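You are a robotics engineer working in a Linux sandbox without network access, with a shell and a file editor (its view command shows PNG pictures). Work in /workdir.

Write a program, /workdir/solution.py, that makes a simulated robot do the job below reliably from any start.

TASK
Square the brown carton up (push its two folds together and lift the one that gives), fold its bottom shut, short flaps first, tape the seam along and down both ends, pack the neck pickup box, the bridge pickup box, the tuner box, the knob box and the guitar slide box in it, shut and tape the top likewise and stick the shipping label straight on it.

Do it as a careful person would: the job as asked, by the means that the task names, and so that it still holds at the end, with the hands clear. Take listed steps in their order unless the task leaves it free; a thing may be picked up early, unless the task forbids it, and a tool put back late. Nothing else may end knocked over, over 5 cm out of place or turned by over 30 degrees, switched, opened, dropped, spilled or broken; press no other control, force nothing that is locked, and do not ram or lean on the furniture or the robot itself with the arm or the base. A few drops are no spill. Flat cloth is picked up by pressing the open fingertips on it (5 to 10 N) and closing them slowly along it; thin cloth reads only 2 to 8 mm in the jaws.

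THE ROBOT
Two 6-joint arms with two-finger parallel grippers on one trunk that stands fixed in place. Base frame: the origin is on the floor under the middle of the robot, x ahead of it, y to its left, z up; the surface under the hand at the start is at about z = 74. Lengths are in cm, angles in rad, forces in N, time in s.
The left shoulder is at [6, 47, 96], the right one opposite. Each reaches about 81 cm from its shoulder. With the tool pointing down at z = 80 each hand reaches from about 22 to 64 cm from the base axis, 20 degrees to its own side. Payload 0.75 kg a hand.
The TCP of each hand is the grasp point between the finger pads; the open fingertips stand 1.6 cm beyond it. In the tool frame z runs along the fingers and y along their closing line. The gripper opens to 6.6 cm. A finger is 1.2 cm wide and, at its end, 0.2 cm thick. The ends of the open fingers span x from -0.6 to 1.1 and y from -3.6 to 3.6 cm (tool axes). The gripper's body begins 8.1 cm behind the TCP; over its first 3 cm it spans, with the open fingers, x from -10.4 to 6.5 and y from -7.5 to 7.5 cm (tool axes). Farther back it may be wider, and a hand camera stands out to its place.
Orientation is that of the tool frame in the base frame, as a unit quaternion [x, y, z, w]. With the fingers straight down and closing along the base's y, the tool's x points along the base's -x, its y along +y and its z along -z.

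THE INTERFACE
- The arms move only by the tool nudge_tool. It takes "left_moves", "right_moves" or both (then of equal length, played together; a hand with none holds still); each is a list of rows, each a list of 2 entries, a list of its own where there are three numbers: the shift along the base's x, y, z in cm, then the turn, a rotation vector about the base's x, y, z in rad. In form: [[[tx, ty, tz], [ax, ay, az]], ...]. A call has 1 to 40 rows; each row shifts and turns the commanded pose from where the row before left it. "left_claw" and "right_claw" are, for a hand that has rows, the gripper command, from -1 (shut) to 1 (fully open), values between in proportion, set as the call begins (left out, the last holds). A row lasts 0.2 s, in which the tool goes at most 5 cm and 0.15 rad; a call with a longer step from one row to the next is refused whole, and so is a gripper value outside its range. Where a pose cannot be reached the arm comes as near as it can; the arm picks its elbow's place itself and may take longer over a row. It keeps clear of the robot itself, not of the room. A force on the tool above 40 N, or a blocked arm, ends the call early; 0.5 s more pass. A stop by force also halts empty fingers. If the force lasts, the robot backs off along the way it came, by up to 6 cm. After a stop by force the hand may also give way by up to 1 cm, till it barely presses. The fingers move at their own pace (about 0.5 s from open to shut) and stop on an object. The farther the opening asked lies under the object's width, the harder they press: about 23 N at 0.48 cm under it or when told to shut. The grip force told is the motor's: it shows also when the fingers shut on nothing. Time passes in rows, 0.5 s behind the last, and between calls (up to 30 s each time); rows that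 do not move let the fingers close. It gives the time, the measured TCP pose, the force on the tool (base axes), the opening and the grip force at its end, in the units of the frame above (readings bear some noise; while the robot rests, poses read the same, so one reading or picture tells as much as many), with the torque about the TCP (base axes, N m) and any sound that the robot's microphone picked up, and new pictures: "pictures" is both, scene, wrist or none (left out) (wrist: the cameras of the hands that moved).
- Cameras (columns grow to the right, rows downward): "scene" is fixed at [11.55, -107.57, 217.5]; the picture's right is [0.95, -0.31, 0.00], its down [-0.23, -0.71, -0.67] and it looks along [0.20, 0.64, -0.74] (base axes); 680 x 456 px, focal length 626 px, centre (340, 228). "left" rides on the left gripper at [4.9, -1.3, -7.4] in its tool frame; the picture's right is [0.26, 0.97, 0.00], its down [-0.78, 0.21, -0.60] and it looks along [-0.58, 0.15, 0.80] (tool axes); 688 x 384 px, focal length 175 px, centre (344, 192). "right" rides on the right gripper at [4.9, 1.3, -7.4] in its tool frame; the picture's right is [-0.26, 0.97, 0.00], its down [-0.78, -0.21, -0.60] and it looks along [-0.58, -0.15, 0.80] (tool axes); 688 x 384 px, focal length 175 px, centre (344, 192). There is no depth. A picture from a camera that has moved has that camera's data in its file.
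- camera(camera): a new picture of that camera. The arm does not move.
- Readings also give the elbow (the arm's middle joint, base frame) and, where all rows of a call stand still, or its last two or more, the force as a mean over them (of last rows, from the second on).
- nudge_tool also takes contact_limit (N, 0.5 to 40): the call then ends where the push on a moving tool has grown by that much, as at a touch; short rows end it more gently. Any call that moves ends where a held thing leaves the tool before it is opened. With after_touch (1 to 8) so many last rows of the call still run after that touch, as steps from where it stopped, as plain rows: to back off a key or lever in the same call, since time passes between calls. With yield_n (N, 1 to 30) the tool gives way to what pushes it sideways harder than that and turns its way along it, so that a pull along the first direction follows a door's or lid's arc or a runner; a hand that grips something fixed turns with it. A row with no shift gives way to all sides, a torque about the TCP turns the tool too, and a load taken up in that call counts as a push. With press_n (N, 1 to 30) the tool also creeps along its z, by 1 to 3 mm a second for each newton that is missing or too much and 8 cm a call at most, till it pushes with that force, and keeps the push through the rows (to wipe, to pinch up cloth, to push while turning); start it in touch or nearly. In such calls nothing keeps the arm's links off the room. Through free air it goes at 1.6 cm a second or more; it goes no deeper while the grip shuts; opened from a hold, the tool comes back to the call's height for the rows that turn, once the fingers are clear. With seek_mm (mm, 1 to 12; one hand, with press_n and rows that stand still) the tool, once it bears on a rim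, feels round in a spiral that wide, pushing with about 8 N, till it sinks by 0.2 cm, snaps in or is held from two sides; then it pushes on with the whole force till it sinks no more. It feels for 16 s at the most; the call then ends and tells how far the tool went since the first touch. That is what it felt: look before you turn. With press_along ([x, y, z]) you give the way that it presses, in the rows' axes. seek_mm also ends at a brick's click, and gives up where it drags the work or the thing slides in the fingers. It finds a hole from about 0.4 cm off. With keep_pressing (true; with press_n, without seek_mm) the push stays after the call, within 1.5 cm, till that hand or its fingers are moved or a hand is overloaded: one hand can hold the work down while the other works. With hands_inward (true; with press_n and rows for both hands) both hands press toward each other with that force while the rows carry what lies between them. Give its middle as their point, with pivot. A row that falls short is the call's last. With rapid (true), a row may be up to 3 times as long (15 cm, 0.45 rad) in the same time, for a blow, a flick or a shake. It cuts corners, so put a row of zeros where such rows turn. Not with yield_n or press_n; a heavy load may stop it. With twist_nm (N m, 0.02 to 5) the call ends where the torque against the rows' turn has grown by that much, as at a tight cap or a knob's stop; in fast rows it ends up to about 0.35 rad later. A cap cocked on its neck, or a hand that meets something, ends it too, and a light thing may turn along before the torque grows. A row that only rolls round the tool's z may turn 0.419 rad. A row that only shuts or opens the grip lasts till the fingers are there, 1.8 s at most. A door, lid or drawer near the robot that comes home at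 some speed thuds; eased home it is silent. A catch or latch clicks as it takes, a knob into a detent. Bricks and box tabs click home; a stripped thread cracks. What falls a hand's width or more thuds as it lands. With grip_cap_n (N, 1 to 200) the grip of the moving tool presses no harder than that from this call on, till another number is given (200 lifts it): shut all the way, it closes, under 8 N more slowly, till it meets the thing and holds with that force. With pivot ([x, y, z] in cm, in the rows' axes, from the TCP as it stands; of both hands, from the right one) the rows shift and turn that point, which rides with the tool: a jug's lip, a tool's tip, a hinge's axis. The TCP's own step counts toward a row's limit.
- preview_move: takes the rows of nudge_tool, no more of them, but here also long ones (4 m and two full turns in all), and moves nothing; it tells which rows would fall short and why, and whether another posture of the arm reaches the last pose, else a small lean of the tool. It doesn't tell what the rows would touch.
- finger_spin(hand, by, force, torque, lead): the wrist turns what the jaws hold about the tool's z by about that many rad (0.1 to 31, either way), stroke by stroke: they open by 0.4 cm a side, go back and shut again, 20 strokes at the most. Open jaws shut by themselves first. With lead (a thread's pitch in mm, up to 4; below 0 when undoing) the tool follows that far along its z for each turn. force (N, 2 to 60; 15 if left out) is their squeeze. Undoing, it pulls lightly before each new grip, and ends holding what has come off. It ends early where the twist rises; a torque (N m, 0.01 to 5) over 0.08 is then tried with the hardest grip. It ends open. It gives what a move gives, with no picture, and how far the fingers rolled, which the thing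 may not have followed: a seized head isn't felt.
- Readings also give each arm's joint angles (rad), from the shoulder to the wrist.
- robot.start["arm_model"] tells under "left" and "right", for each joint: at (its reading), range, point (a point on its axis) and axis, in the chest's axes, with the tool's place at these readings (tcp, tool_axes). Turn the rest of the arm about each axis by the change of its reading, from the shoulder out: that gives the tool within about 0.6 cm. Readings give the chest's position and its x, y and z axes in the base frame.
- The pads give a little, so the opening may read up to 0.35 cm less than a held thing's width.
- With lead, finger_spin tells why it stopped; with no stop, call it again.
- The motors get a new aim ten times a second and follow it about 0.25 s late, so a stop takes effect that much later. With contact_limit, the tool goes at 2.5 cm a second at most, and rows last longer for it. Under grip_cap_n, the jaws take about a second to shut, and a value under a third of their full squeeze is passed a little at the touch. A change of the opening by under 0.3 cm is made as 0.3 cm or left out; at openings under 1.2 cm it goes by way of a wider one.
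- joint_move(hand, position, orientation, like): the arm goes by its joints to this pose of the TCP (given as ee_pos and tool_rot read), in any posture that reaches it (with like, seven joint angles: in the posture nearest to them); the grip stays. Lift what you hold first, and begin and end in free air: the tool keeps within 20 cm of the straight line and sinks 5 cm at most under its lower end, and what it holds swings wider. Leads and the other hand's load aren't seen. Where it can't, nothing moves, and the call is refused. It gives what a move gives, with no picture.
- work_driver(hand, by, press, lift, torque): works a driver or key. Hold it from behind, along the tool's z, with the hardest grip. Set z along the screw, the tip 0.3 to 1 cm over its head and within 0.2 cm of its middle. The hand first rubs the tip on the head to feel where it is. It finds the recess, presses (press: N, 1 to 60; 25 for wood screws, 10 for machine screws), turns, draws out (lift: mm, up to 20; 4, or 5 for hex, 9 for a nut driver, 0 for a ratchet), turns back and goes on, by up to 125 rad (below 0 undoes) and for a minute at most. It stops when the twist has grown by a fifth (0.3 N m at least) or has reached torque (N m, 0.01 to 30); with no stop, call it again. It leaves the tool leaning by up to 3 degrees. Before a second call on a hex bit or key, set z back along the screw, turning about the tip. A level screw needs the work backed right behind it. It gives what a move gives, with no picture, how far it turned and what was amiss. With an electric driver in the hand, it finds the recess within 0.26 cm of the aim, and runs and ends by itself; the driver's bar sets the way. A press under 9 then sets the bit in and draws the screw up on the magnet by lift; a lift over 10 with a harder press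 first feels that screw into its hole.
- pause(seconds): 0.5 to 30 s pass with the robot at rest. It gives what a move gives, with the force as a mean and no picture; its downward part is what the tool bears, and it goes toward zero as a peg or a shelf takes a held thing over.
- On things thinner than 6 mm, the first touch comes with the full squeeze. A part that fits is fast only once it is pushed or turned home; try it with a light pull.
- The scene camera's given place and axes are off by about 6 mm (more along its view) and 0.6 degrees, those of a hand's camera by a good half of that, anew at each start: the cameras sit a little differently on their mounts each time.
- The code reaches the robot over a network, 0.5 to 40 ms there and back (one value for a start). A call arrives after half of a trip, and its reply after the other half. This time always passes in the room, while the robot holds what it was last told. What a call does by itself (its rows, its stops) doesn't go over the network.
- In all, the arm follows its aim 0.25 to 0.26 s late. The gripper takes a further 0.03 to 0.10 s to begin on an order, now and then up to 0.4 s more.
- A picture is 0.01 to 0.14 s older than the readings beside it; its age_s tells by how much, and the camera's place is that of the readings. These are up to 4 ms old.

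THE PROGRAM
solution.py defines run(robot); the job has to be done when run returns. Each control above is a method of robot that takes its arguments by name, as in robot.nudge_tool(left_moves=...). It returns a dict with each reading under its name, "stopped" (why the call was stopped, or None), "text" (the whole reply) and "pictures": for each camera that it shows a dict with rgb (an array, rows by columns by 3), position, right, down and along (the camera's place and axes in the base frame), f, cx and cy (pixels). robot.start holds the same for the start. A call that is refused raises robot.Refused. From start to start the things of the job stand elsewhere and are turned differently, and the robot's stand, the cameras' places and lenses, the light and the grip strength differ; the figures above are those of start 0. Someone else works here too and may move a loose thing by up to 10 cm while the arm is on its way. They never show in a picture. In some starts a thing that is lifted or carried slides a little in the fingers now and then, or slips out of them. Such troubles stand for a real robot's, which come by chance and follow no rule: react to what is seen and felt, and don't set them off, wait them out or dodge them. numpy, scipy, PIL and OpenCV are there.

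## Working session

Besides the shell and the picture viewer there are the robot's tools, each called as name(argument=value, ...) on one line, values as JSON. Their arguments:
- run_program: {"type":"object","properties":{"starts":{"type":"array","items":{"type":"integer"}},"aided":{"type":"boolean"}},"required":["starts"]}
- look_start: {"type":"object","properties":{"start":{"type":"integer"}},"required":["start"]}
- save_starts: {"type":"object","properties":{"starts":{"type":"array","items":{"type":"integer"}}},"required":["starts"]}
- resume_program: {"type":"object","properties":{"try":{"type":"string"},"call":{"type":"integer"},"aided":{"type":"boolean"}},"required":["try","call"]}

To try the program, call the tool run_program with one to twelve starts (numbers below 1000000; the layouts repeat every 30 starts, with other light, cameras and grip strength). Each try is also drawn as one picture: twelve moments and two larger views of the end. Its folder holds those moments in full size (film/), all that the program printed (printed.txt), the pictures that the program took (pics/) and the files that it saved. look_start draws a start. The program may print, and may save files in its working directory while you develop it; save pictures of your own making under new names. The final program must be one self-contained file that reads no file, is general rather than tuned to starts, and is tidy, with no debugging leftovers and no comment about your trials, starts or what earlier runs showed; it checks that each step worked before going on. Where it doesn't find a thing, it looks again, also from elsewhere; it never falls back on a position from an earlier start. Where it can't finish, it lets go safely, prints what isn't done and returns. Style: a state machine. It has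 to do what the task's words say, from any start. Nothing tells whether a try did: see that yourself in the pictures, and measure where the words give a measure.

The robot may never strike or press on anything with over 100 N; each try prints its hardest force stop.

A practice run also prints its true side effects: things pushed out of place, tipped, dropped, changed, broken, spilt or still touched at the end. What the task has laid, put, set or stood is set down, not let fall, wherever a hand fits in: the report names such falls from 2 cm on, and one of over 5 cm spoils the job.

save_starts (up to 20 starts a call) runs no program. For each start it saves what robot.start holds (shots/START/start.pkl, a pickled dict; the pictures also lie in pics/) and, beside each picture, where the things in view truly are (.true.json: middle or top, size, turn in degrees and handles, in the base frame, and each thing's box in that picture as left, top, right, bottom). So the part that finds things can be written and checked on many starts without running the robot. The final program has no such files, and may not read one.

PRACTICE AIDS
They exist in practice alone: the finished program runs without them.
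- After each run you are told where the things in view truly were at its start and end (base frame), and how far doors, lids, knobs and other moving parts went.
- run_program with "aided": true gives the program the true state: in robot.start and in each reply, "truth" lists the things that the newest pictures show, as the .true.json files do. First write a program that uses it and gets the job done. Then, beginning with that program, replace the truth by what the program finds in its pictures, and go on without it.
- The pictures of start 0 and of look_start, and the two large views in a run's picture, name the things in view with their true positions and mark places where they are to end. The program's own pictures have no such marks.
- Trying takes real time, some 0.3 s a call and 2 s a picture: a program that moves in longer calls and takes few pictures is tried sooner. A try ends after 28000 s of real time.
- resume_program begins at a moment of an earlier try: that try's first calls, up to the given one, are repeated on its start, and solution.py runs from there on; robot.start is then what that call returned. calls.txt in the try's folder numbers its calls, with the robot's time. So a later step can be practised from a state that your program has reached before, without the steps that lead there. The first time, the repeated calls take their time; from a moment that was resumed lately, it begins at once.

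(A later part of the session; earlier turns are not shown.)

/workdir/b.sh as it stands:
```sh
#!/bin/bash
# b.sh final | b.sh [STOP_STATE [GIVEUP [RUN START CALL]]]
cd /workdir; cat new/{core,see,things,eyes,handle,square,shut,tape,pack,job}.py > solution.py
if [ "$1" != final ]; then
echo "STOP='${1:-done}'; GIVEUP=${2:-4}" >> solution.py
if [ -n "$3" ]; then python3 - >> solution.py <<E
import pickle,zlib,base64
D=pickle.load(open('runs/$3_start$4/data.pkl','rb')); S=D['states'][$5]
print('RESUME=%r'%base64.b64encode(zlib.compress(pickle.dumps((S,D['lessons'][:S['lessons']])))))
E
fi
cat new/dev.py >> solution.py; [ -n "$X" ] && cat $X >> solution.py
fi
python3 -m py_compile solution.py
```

```bash
cd /workdir/new && wc -l *.py && cat b.sh && cat core.py
```

```text
  426 core.py
  120 dev.py
  129 eyes.py
  125 handle.py
  131 job.py
   69 pack.py
  374 see.py
  168 shut.py
  122 square.py
  109 tape.py
  121 things.py
 1894 totalcat: b.sh: No such file or directory
```

```bash
cd /workdir/new && cat see.py things.py
```

```text
# ---------------------------------------------------------------- seeing

CAMERAS = HANDS + ('scene',)
NONE, CARD, ORANGE, YELLOW, RED, BLUE, GREEN, BLACK, WHITE = range(9)
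# Per colour: the hue and its tolerance (degrees in the plane of log R/G and log B/G), and the least saturation.
TINTS = np.array([(0, 1, 9), (-58, 20, .19), (-62, 22, .3), (-80, 16, .3), (-6, 26, .28), (139, 35, .17),
                  (-148, 35, .19), (0, 1, 9), (0, 1, 9)], np.float32)


def likeness(shade, colour):
    """From -1 to 1: how much the log colours look like `colour`; 0 where the dark robot may hide it."""
    r, b, light = shade[..., 0] - shade[..., 1], shade[..., 2] - shade[..., 1], shade.mean(-1)
    hue, width, least = np.moveaxis(TINTS[colour], -1, 0)
    saturation, off = np.hypot(r, b), np.abs(wrap(np.degrees(np.arctan2(b, r)) - hue))
    grey = np.clip((.26 - saturation) / .1, 0, 1) * np.clip((r + .16) / .07, 0, 1)
    dark = np.clip((-.62 - light) / .25, 0, 1) * grey
    like = np.clip(np.minimum((saturation / least - 1) * 3, (1 - off / width) * 4), -1, 1)
    like = np.where(like < 0, like * (1 - dark), like)
    like = np.where(colour == BLACK, 2 * np.clip((-.25 - light) / .35, 0, 1) * grey - 1, like)
    return np.where(colour == WHITE, 2 * np.clip((light + .5) / .3, 0, 1) * grey - 1, like)


class View:
    """A picture in log colours, with its camera's frame; `error` is how far that frame lies from the told one."""

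    def __init__(self, picture, camera, arms):
        self.camera, self.arm, self.error = camera, arms.get(camera), np.zeros(6)
        self.told = Pose(picture['position'], np.array([picture[k] for k in ('right', 'down', 'along')]).T)
        self.f, self.centre = picture['f'], vec(picture['cx'], picture['cy']) - .5
        self.shade = np.log(cv2.GaussianBlur(picture['rgb'].astype(np.float32), (0, 0), .6) + 8)
        self.open = np.ones(self.shade.shape[:2], np.float32)
        self.pivot, self.posture = vec(45, 0, TABLE), np.zeros(6)
        if self.arm:
            hand = self.arm.nominal(self.arm.q)
            self.pivot, self.posture = hand(TIP), self.arm.q
            for finger in self.arm.fingers():
                self.hide(hand(finger))

    def frame(self, error=None):
        return amended(self.told, self.error if error is None else error, self.pivot)

    def project(self, points, error=None):
        x = self.frame(error).local(points)
        return self.centre + self.f * x[..., :2] / np.maximum(x[..., 2:], .3)

    def hide(self, corners):
        """Leaves out of account what lies in line with a convex piece."""
        corners = corners[self.frame().local(corners)[:, 2] > 0]
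        if len(corners) > 2:
            cv2.fillConvexPoly(self.open, cv2.convexHull(self.project(corners).clip(-5e3, 5e3).astype(np.int32)), 0)

    def rays(self, pixels):
        return np.concatenate([(pixels - self.centre) / self.f, np.ones_like(pixels[..., :1])], -1) @ self.frame().R.T

    def sample(self, image, pixels):
        return cv2.remap(image, (pixels if pixels.ndim == 3 else pixels[None]).astype(np.float32), None, cv2.INTER_LINEAR)

    def at(self, points):
        """The log colours seen at those of the points that are in the picture."""
        pixels = self.project(points)
        return self.sample(self.shade, pixels)[0][self.sample(self.open, pixels)[0] > .99]

    def warmth(self, points):
        """How much more red than blue the points look; NaN where they are hidden."""
        pixels = self.project(points)
        shade = self.sample(self.shade, pixels)
        return np.where(self.sample(self.open, pixels) > .99, shade[..., 0] - shade[..., 2], np.nan)

    def table_tint(self):
        shades = self.at(grid((33, -40, TABLE), (66, 58, TABLE), (30, 60, 1)))
        light = shades.mean(1)
        white = np.median(shades[light >= np.percentile(light, 65)], 0)
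        return white - white.mean()

    def balance(self, tint):
        """Makes the table's white zero."""
        self.shade -= tint + np.percentile(self.shade[::6, ::6].mean(2), 93)


# A shape is an array of flat faces. A face is four rows: its middle, two half axes, and (colour, roundness, 0).

def face(middle, a, b, colour, round_=0):
    return np.array([[middle, a, b, (colour, round_, 0)]], float)


def block(middle, size, colour):
    half = np.diag(size) / 2
    return np.vstack([face(middle + s * half[i], half[i - 1], half[i - 2], colour) for i in range(3) for s in (-1, 1)])


def drum(x, y, radius, low, high, colour, sides=16):
    """An upright cylinder."""
    out = [vec(np.cos(a), np.sin(a), 0) * radius for a in np.arange(sides) * 2 * np.pi / sides]
    wall = [face(vec(x, y, (low + high) / 2) + (a + b) / 2, (a - b) / 2, UP * (high - low) / 2, colour)
            for a, b in zip(out, out[1:] + out[:1])]
    return np.vstack(wall + [face((x, y, z), (radius, 0, 0), (0, radius, 0), colour, 1) for z in (low, high)])


def posed(faces, pose):
    faces = faces.copy()
    faces[:, :3] = faces[:, :3] @ pose.R.T
    faces[:, 0] += pose.p
    return faces


def first_hits(faces, eye, rays, size=1.):
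    """Per ray: the depth and the index of the first face that it meets (inf and -1 where there is none)."""
    duals = np.linalg.inv(np.stack([faces[:, 1], faces[:, 2], np.cross(faces[:, 1], faces[:, 2])], -1))
    start, way = np.einsum('fij,fj->if', duals, eye - faces[:, 0]), (duals @ rays.T).T.transpose(1, 0, 2)
    depth = -start[2] / np.where(np.abs(way[2]) < 1e-9, 1e-9, way[2])
    a, b = np.abs(start[0] + depth * way[0]), np.abs(start[1] + depth * way[1])
    depth = np.where((np.where(faces[:, 3, 1] > 0, np.hypot(a, b), np.maximum(a, b)) < size) & (depth > 0), depth, np.inf)
    return depth.min(1), np.where(np.isfinite(depth.min(1)), depth.argmin(1), -1)


class Outline:
    """Points on those edges of a shape that show in a view, each with its normal and the colours beside it."""

    def __init__(self, faces, view):
        eye, spots = view.frame(), []
        spacing = np.clip(np.linalg.norm(faces[:, 0] - eye.p, axis=1).min() * 4 / view.f, .3, 1.2)
        for i, (_, a, b, (_, round_, _)) in enumerate(faces):
            n, m = (int(2 * np.linalg.norm(v) / spacing) + 1 for v in (a, b))
            if round_:
                t = np.arange(3 * n) * 2 * np.pi / (3 * n)
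                spots.append(np.c_[t * 0 + i, np.cos(t), np.sin(t), -np.sin(t), np.cos(t)])
                continue
            for side in (-1, 1):
                s, t = (np.arange(n) + .5) * 2 / n - 1, (np.arange(m) + .5) * 2 / m - 1
                spots += [np.outer(s, (0, 1, 0, 0, 0)) + (i, 0, side, 1, 0), np.outer(t, (0, 0, 1, 0, 0)) + (i, side, 0, 0, 1)]
        self.spots = np.vstack(spots)
        points = self.points(faces)
        pixels, depth = view.project(points), eye.local(points)[:, 2]
        keep = np.flatnonzero((depth > 2.5) & (np.abs(pixels - view.centre) < view.centre + 25).all(1))
        keep = keep[first_hits(faces, eye.p, view.rays(pixels[keep]), .99)[0] > depth[keep] - .35]
        self.spots, points, pixels, depth = self.spots[keep], points[keep], pixels[keep], depth[keep]
        owner = faces[self.spots[:, 0].astype(int)]
        run = view.project(points + .01 * (owner[:, 1] * self.spots[:, 3:4] + owner[:, 2] * self.spots[:, 4:5])) - pixels
        normals = run[:, ::-1] * (1, -1) / (np.linalg.norm(run, axis=1, keepdims=True) + 1e-9)
        beside = np.maximum(1.5, .22 * view.f / depth)[:, None] * normals
        (near, one), (far, other) = (first_hits(faces, eye.p, view.rays(pixels + s * beside)) for s in (-1, 1))
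        facing = np.cross(faces[:, 1], faces[:, 2])
        facing /= np.linalg.norm(facing, axis=1, keepdims=True)
        colours = np.where(np.c_[one, other] < 0, NONE, faces[np.c_[one, other], 3, 0]).astype(int)
        step = np.abs(np.minimum(near, 1e4) - np.minimum(far, 1e4)) > 2
        shows = (one != other) & ((colours[:, 0] != colours[:, 1]) | step | (np.abs((facing[one] * facing[other]).sum(1)) < .87))
        keep = np.flatnonzero(shows)
        keep = keep[np.unique(np.c_[pixels // 4, np.abs(normals[:, 0]) > .7][keep], axis=0, return_index=True)[1]]
        self.spots, self.pixels, self.normals, self.colours = self.spots[keep], pixels[keep], normals[keep], colours[keep]
        self.noise = np.hypot(.6, .1 * view.f / depth[keep])
        edges = np.c_[self.spots[:, 0], np.round(self.spots[:, 3:]), np.trunc(self.spots[:, 1:3])]
        _, edge, points_on = np.unique(edges, axis=0, return_inverse=True, return_counts=True)
        self.share = np.minimum(.5, 3 / points_on[edge.ravel()])

    def points(self, faces):
        owner = faces[self.spots[:, 0].astype(int)]
        return owner[:, 0] + owner[:, 1] * self.spots[:, 1:2] + owner[:, 2] * self.spots[:, 2:3]

    def evidence(self, view, reach):
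        """Per point and per pixel of shift along its normal: how well the picture shows that edge, and if it can."""
        if not len(self.pixels):
            return np.zeros((2, 0, 2 * reach + 1), np.float32)
        line = self.pixels[:, None] + self.normals[:, None] * np.arange(-reach - 5, reach + 6)[:, None]
        aside = self.normals[:, None, ::-1] * (1.5, -1.5)
        shade = sum(view.sample(view.shade, line + s * aside) for s in (-1, 0, 1)) / 3
        slope = np.linalg.norm(shade[:, 6:-4] - shade[:, 4:-6], axis=2)
        edge = slope ** 2 / (slope ** 2 + .01) * (slope / (maximum_filter1d(slope, 7, 1) + 1e-6)) ** 2
        sides = []
        for colour in self.colours.T:
            like = uniform_filter1d(likeness(shade, colour[:, None]), 3, 1) * (colour[:, None] != NONE)
            sides.append((like[:, 2:-8], like[:, 8:-2]))
        (a, b), (c, d) = sides
        contrast = (a - b + d - c) / 2 / (self.colours != NONE).sum(1, keepdims=True)
        score = np.where(self.colours[:, :1] == self.colours[:, 1:], .7 * edge * np.maximum(0, np.minimum(a, b)),
                         np.maximum(contrast, -.2) * (.4 + .6 * edge))
        clear = minimum_filter1d(view.sample(view.open, line), 7, 1)[:, 5:-5] > .99
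        return np.array([np.where(clear, score, .15), clear], np.float32)


def support(faces, views, reach=1):
    """The summed evidence for a shape where it is, and the number of its edge points in sight."""
    found = [Outline(faces, view).evidence(view, reach) for view in views]
    return sum((e[0] * e[1]).max(1).sum() for e in found), sum(e[1, :, reach].sum() for e in found)


class Fit:
    """The most likely figures of `shape(figures)` near a guess, fitted along with the errors of the views."""

    def __init__(self, shape, guess, spread, views, errors, rounds=3):
        self.shape, self.views, self.n = shape, views, len(guess)
        mean, self.slack = errors.predict(views)
        self.free = np.flatnonzero(spread)
        self.prior, self.spread = np.r_[guess, mean], np.asarray(spread, float)[self.free]
        self.scale = block_diag(np.diag(self.spread), np.linalg.cholesky(self.slack))
        self.z, self.rng = np.zeros(len(self.scale)), np.random.default_rng(0)
        self.information, self.pull = np.zeros((len(self.z),) * 2), np.zeros(len(self.z))
        for width in (1, .35, .15)[3 - rounds:] + (0, 0):
            slopes = self.linearise()
            if len(slopes) < 5:
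                break
            if width:
                self.search(slopes @ self.scale, width)
            else:
                self.refine(slopes)
        self.apply()
        evidence, self.count = support(shape(self.figures), views)
        self.quality = evidence / (self.count + 8)
        self.merit = .4 * (evidence - .3 * self.count) - self.z @ self.z / 2
        self.doubt = np.zeros(self.n)
        doubts = self.scale @ np.linalg.solve(self.scale.T @ self.information @ self.scale + np.eye(len(self.z)), self.scale.T)
        self.doubt[self.free] = np.sqrt(np.diag(doubts))[:len(self.free)]

    def apply(self):
        x = self.prior.copy()
        x[np.r_[self.free, self.n:len(x)].astype(int)] += self.scale @ self.z
        self.figures = x[:self.n]
        for view, error in zip(self.views, x[self.n:].reshape(-1, 6)):
            view.error = error

    def linearise(self):
        """Per edge point and unknown: the pixels by which the point moves along its normal."""
        self.apply()
        faces = self.shape(self.figures)
        others = [self.shape(self.figures + .01 * (np.arange(self.n) == k)) for k in self.free]
        self.outlines, by_figures, by_errors = [Outline(faces, view) for view in self.views], [], []
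        for view, outline in zip(self.views, self.outlines):
            points = outline.points(faces)
            moved = [view.project(outline.points(other)) for other in others]
            moved += [view.project(points, view.error + .01 * e) for e in np.eye(6)]
            slopes = ((np.array(moved) - outline.pixels) * outline.normals).sum(2).T / .01
            by_figures.append(slopes[:, :-6])
            by_errors.append(slopes[:, -6:])
        return np.hstack([np.vstack(by_figures), block_diag(*by_errors)])

    def evidence(self, reach):
        return np.hstack([outline.evidence(view, reach) for view, outline in zip(self.views, self.outlines)])

    def search(self, slopes, width):
        """Draws ever closer samples round the best ones, in the directions that show most."""
        strength, ways = np.linalg.eigh(slopes.T @ slopes)
        ways = ways[:, -max(1, min(14, (strength * width ** 2 > 40).sum())):]
        slopes, n = (slopes @ ways).astype(np.float32), ways.shape[1]
        at, mean, scatter = self.z @ ways, np.zeros(n), np.eye(n) * width ** 2
        reach = int(np.clip(2.5 * width * np.percentile(np.linalg.norm(slopes, axis=1), 80), 5, 70))
        table = np.pad(self.evidence(reach)[0], ((0, 0), (1, 1)))
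        starts = np.arange(len(table)) * table.shape[1]
        for _ in range(5 + n // 2):
            blur = np.median(np.sqrt(((slopes @ scatter) * slopes).sum(1))) / 3
            soft = gaussian_filter1d(maximum_filter1d(table, 1 + 2 * int(blur / 2), 1), max(blur / 2, .5), 1).ravel()
            tries = self.rng.multivariate_normal(mean, scatter, 150 + 40 * n, method='cholesky')
            shifts = np.clip(tries.astype(np.float32) @ slopes.T + reach + 1.5, 0, 2 * reach + 2)
            merit = .4 * soft[starts + shifts.astype(int)].sum(1) - ((at + tries) ** 2).sum(1) / 2
            best = tries[np.argsort(-merit)[:len(tries) // 9]]
            scatter = .3 * scatter + .7 * (best - mean).T @ (best - mean) / len(best) + 1e-8 * np.eye(n)
            mean = best.mean(0)
        self.z = self.z + ways @ mean

    def refine(self, slopes):
        """A step of least squares towards the nearest edges in the pictures."""
        score, clear = self.evidence(5)
        rows, k = np.arange(len(score)), (score * (1 - np.linspace(-1, 1, 11) ** 2 / 2))[:, 1:-1].argmax(1) + 1
        a, peak, b = (score[rows, k + i] for i in (-1, 0, 1))
        shift = k - 5 + np.clip((a - b) / 2 / np.minimum(a - 2 * peak + b, -1e-3), -.5, .5)
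        noise = np.concatenate([outline.noise for outline in self.outlines])
        share = np.concatenate([outline.share for outline in self.outlines])
        trust, scaled, step = np.clip((peak - .3) / .4, 0, 1) * clear[rows, k] * share / noise ** 2, slopes @ self.scale, 0 * self.z
        for _ in range(3):
            weight = trust / (1 + ((shift - scaled @ step) / (1.5 * noise)) ** 2)
            step = np.linalg.solve(scaled.T * weight @ scaled + np.eye(len(step)), scaled.T * weight @ shift - self.z)
        self.information, self.pull = slopes.T * weight @ slopes, slopes.T * weight @ (shift + scaled @ self.z)
        self.z = self.z + step

    def lesson(self):
        """What the fit tells of the views' errors alone: the information and its pull from their prior."""
        n = len(self.free)
        own = self.information[:n, :n] + np.diag(self.spread ** -2)
        carry = self.information[n:, :n] @ np.linalg.inv(own)
        return self.information[n:, n:] - carry @ self.information[:n, n:], self.pull[n:] - carry @ self.pull[:n]


class Errors:
    """What the sightings have shown of the errors of arms and cameras: a Gaussian process over the postures."""
    JOINTS, DRIFT = vec(.75, .3, .3, 1.8, 1.1, 1.9), vec(.4, .35, .3, .6, .6, .6)
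    MOUNT = {'scene': vec(.45, .45, .8, .45, .45, .45), 'left': vec(.2, .2, .3, .3, .3, .3), 'right': vec(.2, .2, .3, .3, .3, .3)}
    NOISE = vec(.08, .08, .08, .15, .15, .15)

    def __init__(self, arms):
        self.arms, self.weights, self.known = arms, np.zeros(0), np.zeros((0, 0))
        self.sites = np.zeros(0, int), np.zeros((0, 6)), np.zeros((0, 36))

    def site(self, view):
        """The view's camera and posture, and how its error follows from the fixed errors of joints and mount."""
        k, R, lever = CAMERAS.index(view.camera), view.told.R, view.pivot - view.told.p
        basis = np.zeros((6, 3, 12))
        basis[:, k, 6:] = np.block([[R, np.cross(np.radians(R.T), lever).T], [0 * R, R]]) * self.MOUNT[view.camera]
        if view.arm:
            basis[:, k, :6] = view.arm.jacobian(view.posture) * self.JOINTS
        return np.array([k]), view.posture[None], basis.reshape(6, 36)

    def kernel(self, a, b):
        alike = (a[0][:, None] == b[0]) * (b[0] < 2) * kinship(a[1], b[1])
        return a[2] @ b[2].T + np.kron(alike, np.diag(self.DRIFT ** 2))

    def predict(self, views):
        """The mean and the covariance of the views' errors."""
        sites = [np.concatenate(part) for part in zip(*[view.site for view in views])]
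        link = self.kernel(self.sites, sites)
        noise = np.concatenate([self.NOISE * view.unrest for view in views])
        return link.T @ self.weights, self.kernel(sites, sites) - link.T @ self.known @ link + np.diag(noise ** 2)

    def learn(self, views, information, pull):
        sites = [np.concatenate(part) for part in zip(*[view.site for view in views])]
        n, damping = len(pull), np.linalg.inv(np.eye(len(pull)) + information @ self.predict(views)[1])
        gain = np.vstack([-self.known @ self.kernel(self.sites, sites), np.eye(n)])
        self.weights = np.pad(self.weights, (0, n)) + gain @ damping @ pull
        self.known = np.pad(self.known, (0, n)) + gain @ (damping @ information) @ gain.T
        self.sites = cameras, postures, basis = [np.concatenate(part) for part in zip(self.sites, sites)]
        for k, arm in enumerate(self.arms.values()):
            arm.offsets = np.radians(self.JOINTS * (basis.T @ self.weights)[12 * k:12 * k + 6])
            arm.postures, arm.drifts = postures[cameras == k], self.weights.reshape(-1, 6)[cameras == k] * self.DRIFT ** 2


def likely_places(views, colour, patches, height, area, yaws, count=3):
    """The best few (x, y, yaw) for a level pattern, found by laying it over a map of the area in each view.

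    The pattern is made of rectangles (x, y, length, width, weight), the later ones over the earlier.
    """
    cell, patches = .5, np.array(patches, float)
    cells = np.stack(np.meshgrid(*[np.arange(lo - 8, hi + 8, cell) for lo, hi in zip(*area)], [height], indexing='ij'), -1)[:, :, 0]
    n = int(np.hypot(*(np.abs(patches[:, :2]) + patches[:, 2:4] / 2).max(0)) / cell) + 1
    offsets, stencils = np.stack(np.mgrid[-n:n + 1, -n:n + 1], -1) * cell, []
    for yaw in yaws:
        within = (np.abs((offsets @ Rz(yaw)[:2, :2])[:, :, None] - patches[:, :2]) < patches[:, 2:4] / 2).all(3)
        owner = (within * np.arange(1, len(patches) + 1)).max(2)
        stencils.append(sum(weight * (owner == i + 1) / (owner == i + 1).sum() for i, weight in enumerate(patches[:, 4])))
    scores, sight = 0, .3
    for view in views:
        pixels = view.project(cells)
        seen = view.sample(view.open, pixels) * (view.frame().local(cells)[..., 2] > 1)
        like = (seen * (likeness(view.sample(view.shade, pixels), colour) + 1) / 2).astype(np.float32)
        like = cv2.morphologyEx(like, cv2.MORPH_CLOSE, np.ones((3, 3))) if colour == BLACK else np.maximum(0, 2 * like - 1)
        like += (1 - seen) * cv2.blur(like, (n, n)) / (cv2.blur(seen, (n, n)) + .05)
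        scores += np.array([cv2.dilate(cv2.filter2D(like, -1, stencil), np.ones((3, 3))) for stencil in stencils])
        sight += cv2.blur(seen, (n, n))
    best, turns, places = cv2.blur(scores.max(0) / sight, (3, 3)), scores.argmax(0), []
    best *= ((cells[..., :2] > area[0]) & (cells[..., :2] < area[1])).all(2)
    while len(places) < count and best.max() > .15:
        at = np.unravel_index(best.argmax(), best.shape)
        places.append(np.r_[cells[at][:2], yaws[turns[at]]])
        best[np.linalg.norm(cells - cells[at], axis=2) < 4] = -1
    return places


def ringed(length, width, x=0., y=0.):
    """The pattern of a rectangle that stands out from what is round it."""
    return [(x, y, length + 5, width + 5, -1), (x, y, length + 1, width + 1, 0), (x, y, length, width, 1)]


def carton_faces(angle, upper, lower):
    """The carton in its level frame: walls at `angle`, and both ends' flaps (left, right, near, far) so far folded."""
    s, c = np.sin(np.radians(angle)), np.cos(np.radians(angle))
    short, long = vec(s, -c, 0), vec(0, 1, 0)
    walls = [(long * 11.15 + (.15 * c, 0, 0), short, vec(c, s, 0)), (-long * 11.15 - (.15 * c, 0, 0), short, -vec(c, s, 0)),
             (-short * 8.15 - (.15 * c, 0, 0), long, vec(-1, 0, 0)), (short * 8.15 + (.15 * c, 0, 0), long, vec(1, 0, 0))]
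    faces = []
    for i, (middle, along, out) in enumerate(walls):
        wall, flap, hinge = (8.27, 7.8, 4.75) if i < 2 else (11.27, 11.1, 5.1)
        faces.append((middle + out * .12, along * wall, UP * hinge, (CARD, 0, 0)))
        for end, fold in ((UP, np.radians(upper[i])), (-UP, np.radians(lower[i]))):
            run, rise = end * np.cos(fold) - out * np.sin(fold), out * np.cos(fold) + end * np.sin(fold)
            faces.append((middle + end * (hinge - .05) + rise * .12 + run * 4, along * flap, run * 4, (CARD, 0, 0)))
    return np.array(faces, float)


# ---------------------------------------------------------------- the things

LONG, WIDE, DEEP, FLAP = 22.6, 16.6, 10.1, 8.0
ON_SKIRT, ON_BOTTOM = DEEP / 2 + FLAP + .05, DEEP / 2 + .2
LEFT_HALF, RIGHT_HALF, BOTH_HALVES = ((24, 0), (74, 68)), ((26, -76), (74, 0)), ((20, -30), (70, 45))


def level_pose(x, y, yaw, height=0.):
    return Pose((x, y, TABLE + height), Rz(yaw))


def figures_of(pose):
    return vec(pose.p[0], pose.p[1], pose.yaw)


def tube_faces(f):
    """The lying carton, by the (x, y, yaw) of its lowest wall and the angle of its walls."""
    s, c = np.sin(np.radians(f[3])), np.cos(np.radians(f[3]))
    middle = Pose((8.15 * c, 0, 8.15 * s + .15 * c + .15), [[0, -1, 0], [0, 0, -1], [1, 0, 0]])
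    return posed(carton_faces(f[3], (0,) * 4, (0,) * 4), level_pose(*f[:3]) @ middle)


class Thing:
    """Something that lies level on the table: how it looks, how it is searched for, and where it was last seen."""

    def __init__(self, name, faces, height, solids, colour, pattern, top, area, yaws, leeway):
        self.name, self.faces, self.height, self.solids = name, faces, height, solids
        self.search = colour, pattern, TABLE + top, area, np.arange(*yaws)
        self.spread, self.pose = (1.3, 1.3, leeway), None

    def shape(self, figures):
        return posed(self.faces, level_pose(*figures, self.height))

    def guesses(self, views):
        return likely_places(views, *self.search) + ([figures_of(self.pose)] if self.pose else [])

    def boxes(self):
        return [(self.pose @ Pose(middle), size) for middle, size in self.solids] if self.pose else []


class Item(Thing):
    """A box to pack. `berth` tells what it lies on, and the (y, lean) where it goes down and where it ends."""

    def __init__(self, name, colour, size, hand, berth):
        super().__init__(name, block((0, 0, 0), size, colour), size[2] / 2, [((0, 0, 0), size)], colour, ringed(*size[:2]),
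                         .7 * size[2], LEFT_HALF if hand == 'left' else RIGHT_HALF, (0, 180, 15), 22)
        self.size, self.hand, self.berth = size, hand, berth

    def guesses(self, views):
        guesses = super().guesses(views)
        return guesses + [g + (0, 0, 90) for g in guesses if self.size[0] - self.size[1] < 1]

    def corners(self, pose, n=2):
        return pose(grid(np.divide(self.size, -2), np.divide(self.size, 2), n))


def the_flat():
    return Thing('flat carton', posed(tube_faces((0, 0, 0, 2)), Pose(-TABLE * UP)), 0, [((8, 0, 0), (38, 26, 3))],
                 CARD, ringed(38, 26, 8), .6, BOTH_HALVES, (-140, -39, 5), 4)


def the_gun():
    faces = np.vstack([block((-8.95, -1.8, .1), (12.7, 2.1, 2.9), RED), drum(3.5, .72, 5.45, -2.35, 2.55, ORANGE),
                       face((3.5, .72, 2.6), (3.8, 0, 0), (0, 3.8, 0), RED, 1), drum(13.9, -5, 1.3, -2.35, 2.5, ORANGE, 8)])
    return Thing('tape gun', faces, 2.9, [((6.7, 0, 0), (17.4, 12.5, 5.8)), ((-9, -1.8, 0), (12.7, 2.4, 3.6))],
                 RED, [(-3, 0, 30, 14, -1), (-9, -1.8, 12, 3, .55), (3.5, .7, 6, 6, .45)], 5, RIGHT_HALF, (-180, 180, 10), 7)


def the_label():
    faces = np.vstack([block((0, 2.6, -3.8), (12, 11.8, 7.4), BLACK), face((0, 0, 0), (3.8, 0, 0), (0, 5.7, 0), WHITE)])
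    return Thing('shipping label', faces, 7.5, [((0, 2.6, -3.75), (12, 11.8, 7.5)), ((0, 0, -.5), (7.6, 11.4, 1))],
                 BLACK, [(0, 2.6, 17, 17, -.2), (0, 2.6, 12, 11.8, 1), (0, 0, 7.6, 11.4, -.8)], 7.5, ((35, 15), (74, 66)),
                 (-135, -44, 15), 14)


def the_items():
    return [Item('neck pickup box', BLUE, (8.5, 5, 3.6), 'left', (0, (-1, 6), (-3.5, 10))),
            Item('bridge pickup box', RED, (8.5, 5, 3.6), 'left', (0, (3.5, 0), (-1.5, 7))),
            Item('tuner box', GREEN, (9, 5.2, 3.4), 'left', (0, (5.3, -5), (4.8, -3))),
            Item('knob box', YELLOW, (5.5, 5, 2.6), 'left', (3.5, (4, 0), (4, 0))),
            Item('guitar slide box', BLACK, (7.2, 3, 3), 'right', (3.6, (-2, 0), (-2, 0)))]


class Carton:
    """The upright carton: its level frame (y along its length), its walls' angle, and the flaps above and below."""

    def __init__(self, frame, upper, lower):
        self.frame, self.angle, self.upper, self.lower = frame, 90., vec(*upper), vec(*lower)

    @property
    def on_skirt(self):
        return self.lower.max() < 45

    def figures(self):
        return np.r_[figures_of(self.frame), self.frame.p[2], self.angle, self.upper, self.lower]

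    def spread(self, loose, flaps):
        """How far the figures may be off: the place by `loose` cm, the upper flaps by `flaps` degrees."""
        return np.r_[loose, loose, 3.5 * loose, .1, 2.5 * self.on_skirt, np.broadcast_to(flaps, 4), [3 * self.on_skirt] * 4]

    @staticmethod
    def shape(f):
        return posed(carton_faces(f[4], f[5:9], f[9:13]), Pose((f[0], f[1], f[3]), Rz(f[2])))

    def adopt(self, f):
        self.frame, self.angle, self.upper = Pose((f[0], f[1], self.frame.p[2]), Rz(f[2])), f[4], f[5:9].copy()


def hand_points(width):
    """Points on the outside of a hand, in the tool frame."""
    fingers = [(.25 + x * (.6 + 2.4 * t), s * (width / 2 + .2 + 3.4 * t), 1.6 - 9.7 * t)
               for t in np.linspace(0, 1, 14) for x in (-1, 0, 1) for s in (-1, 1)]
    return np.vstack([fingers, grid((-2.5, -7.5, -11), (2.5, 7.5, -8.1), 5), grid((-10.4, -2.5, -14), (7, 2.5, -8), 5)])


def clearance(points, boxes):
    """The least distance of the points from any of the boxes (frame, size)."""
    outs = [np.abs(frame.local(points)) - np.divide(size, 2) for frame, size in boxes]
    return min([(np.linalg.norm(np.maximum(out, 0), axis=1) + np.minimum(out.max(1), 0)).min() for out in outs], default=99.)
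```

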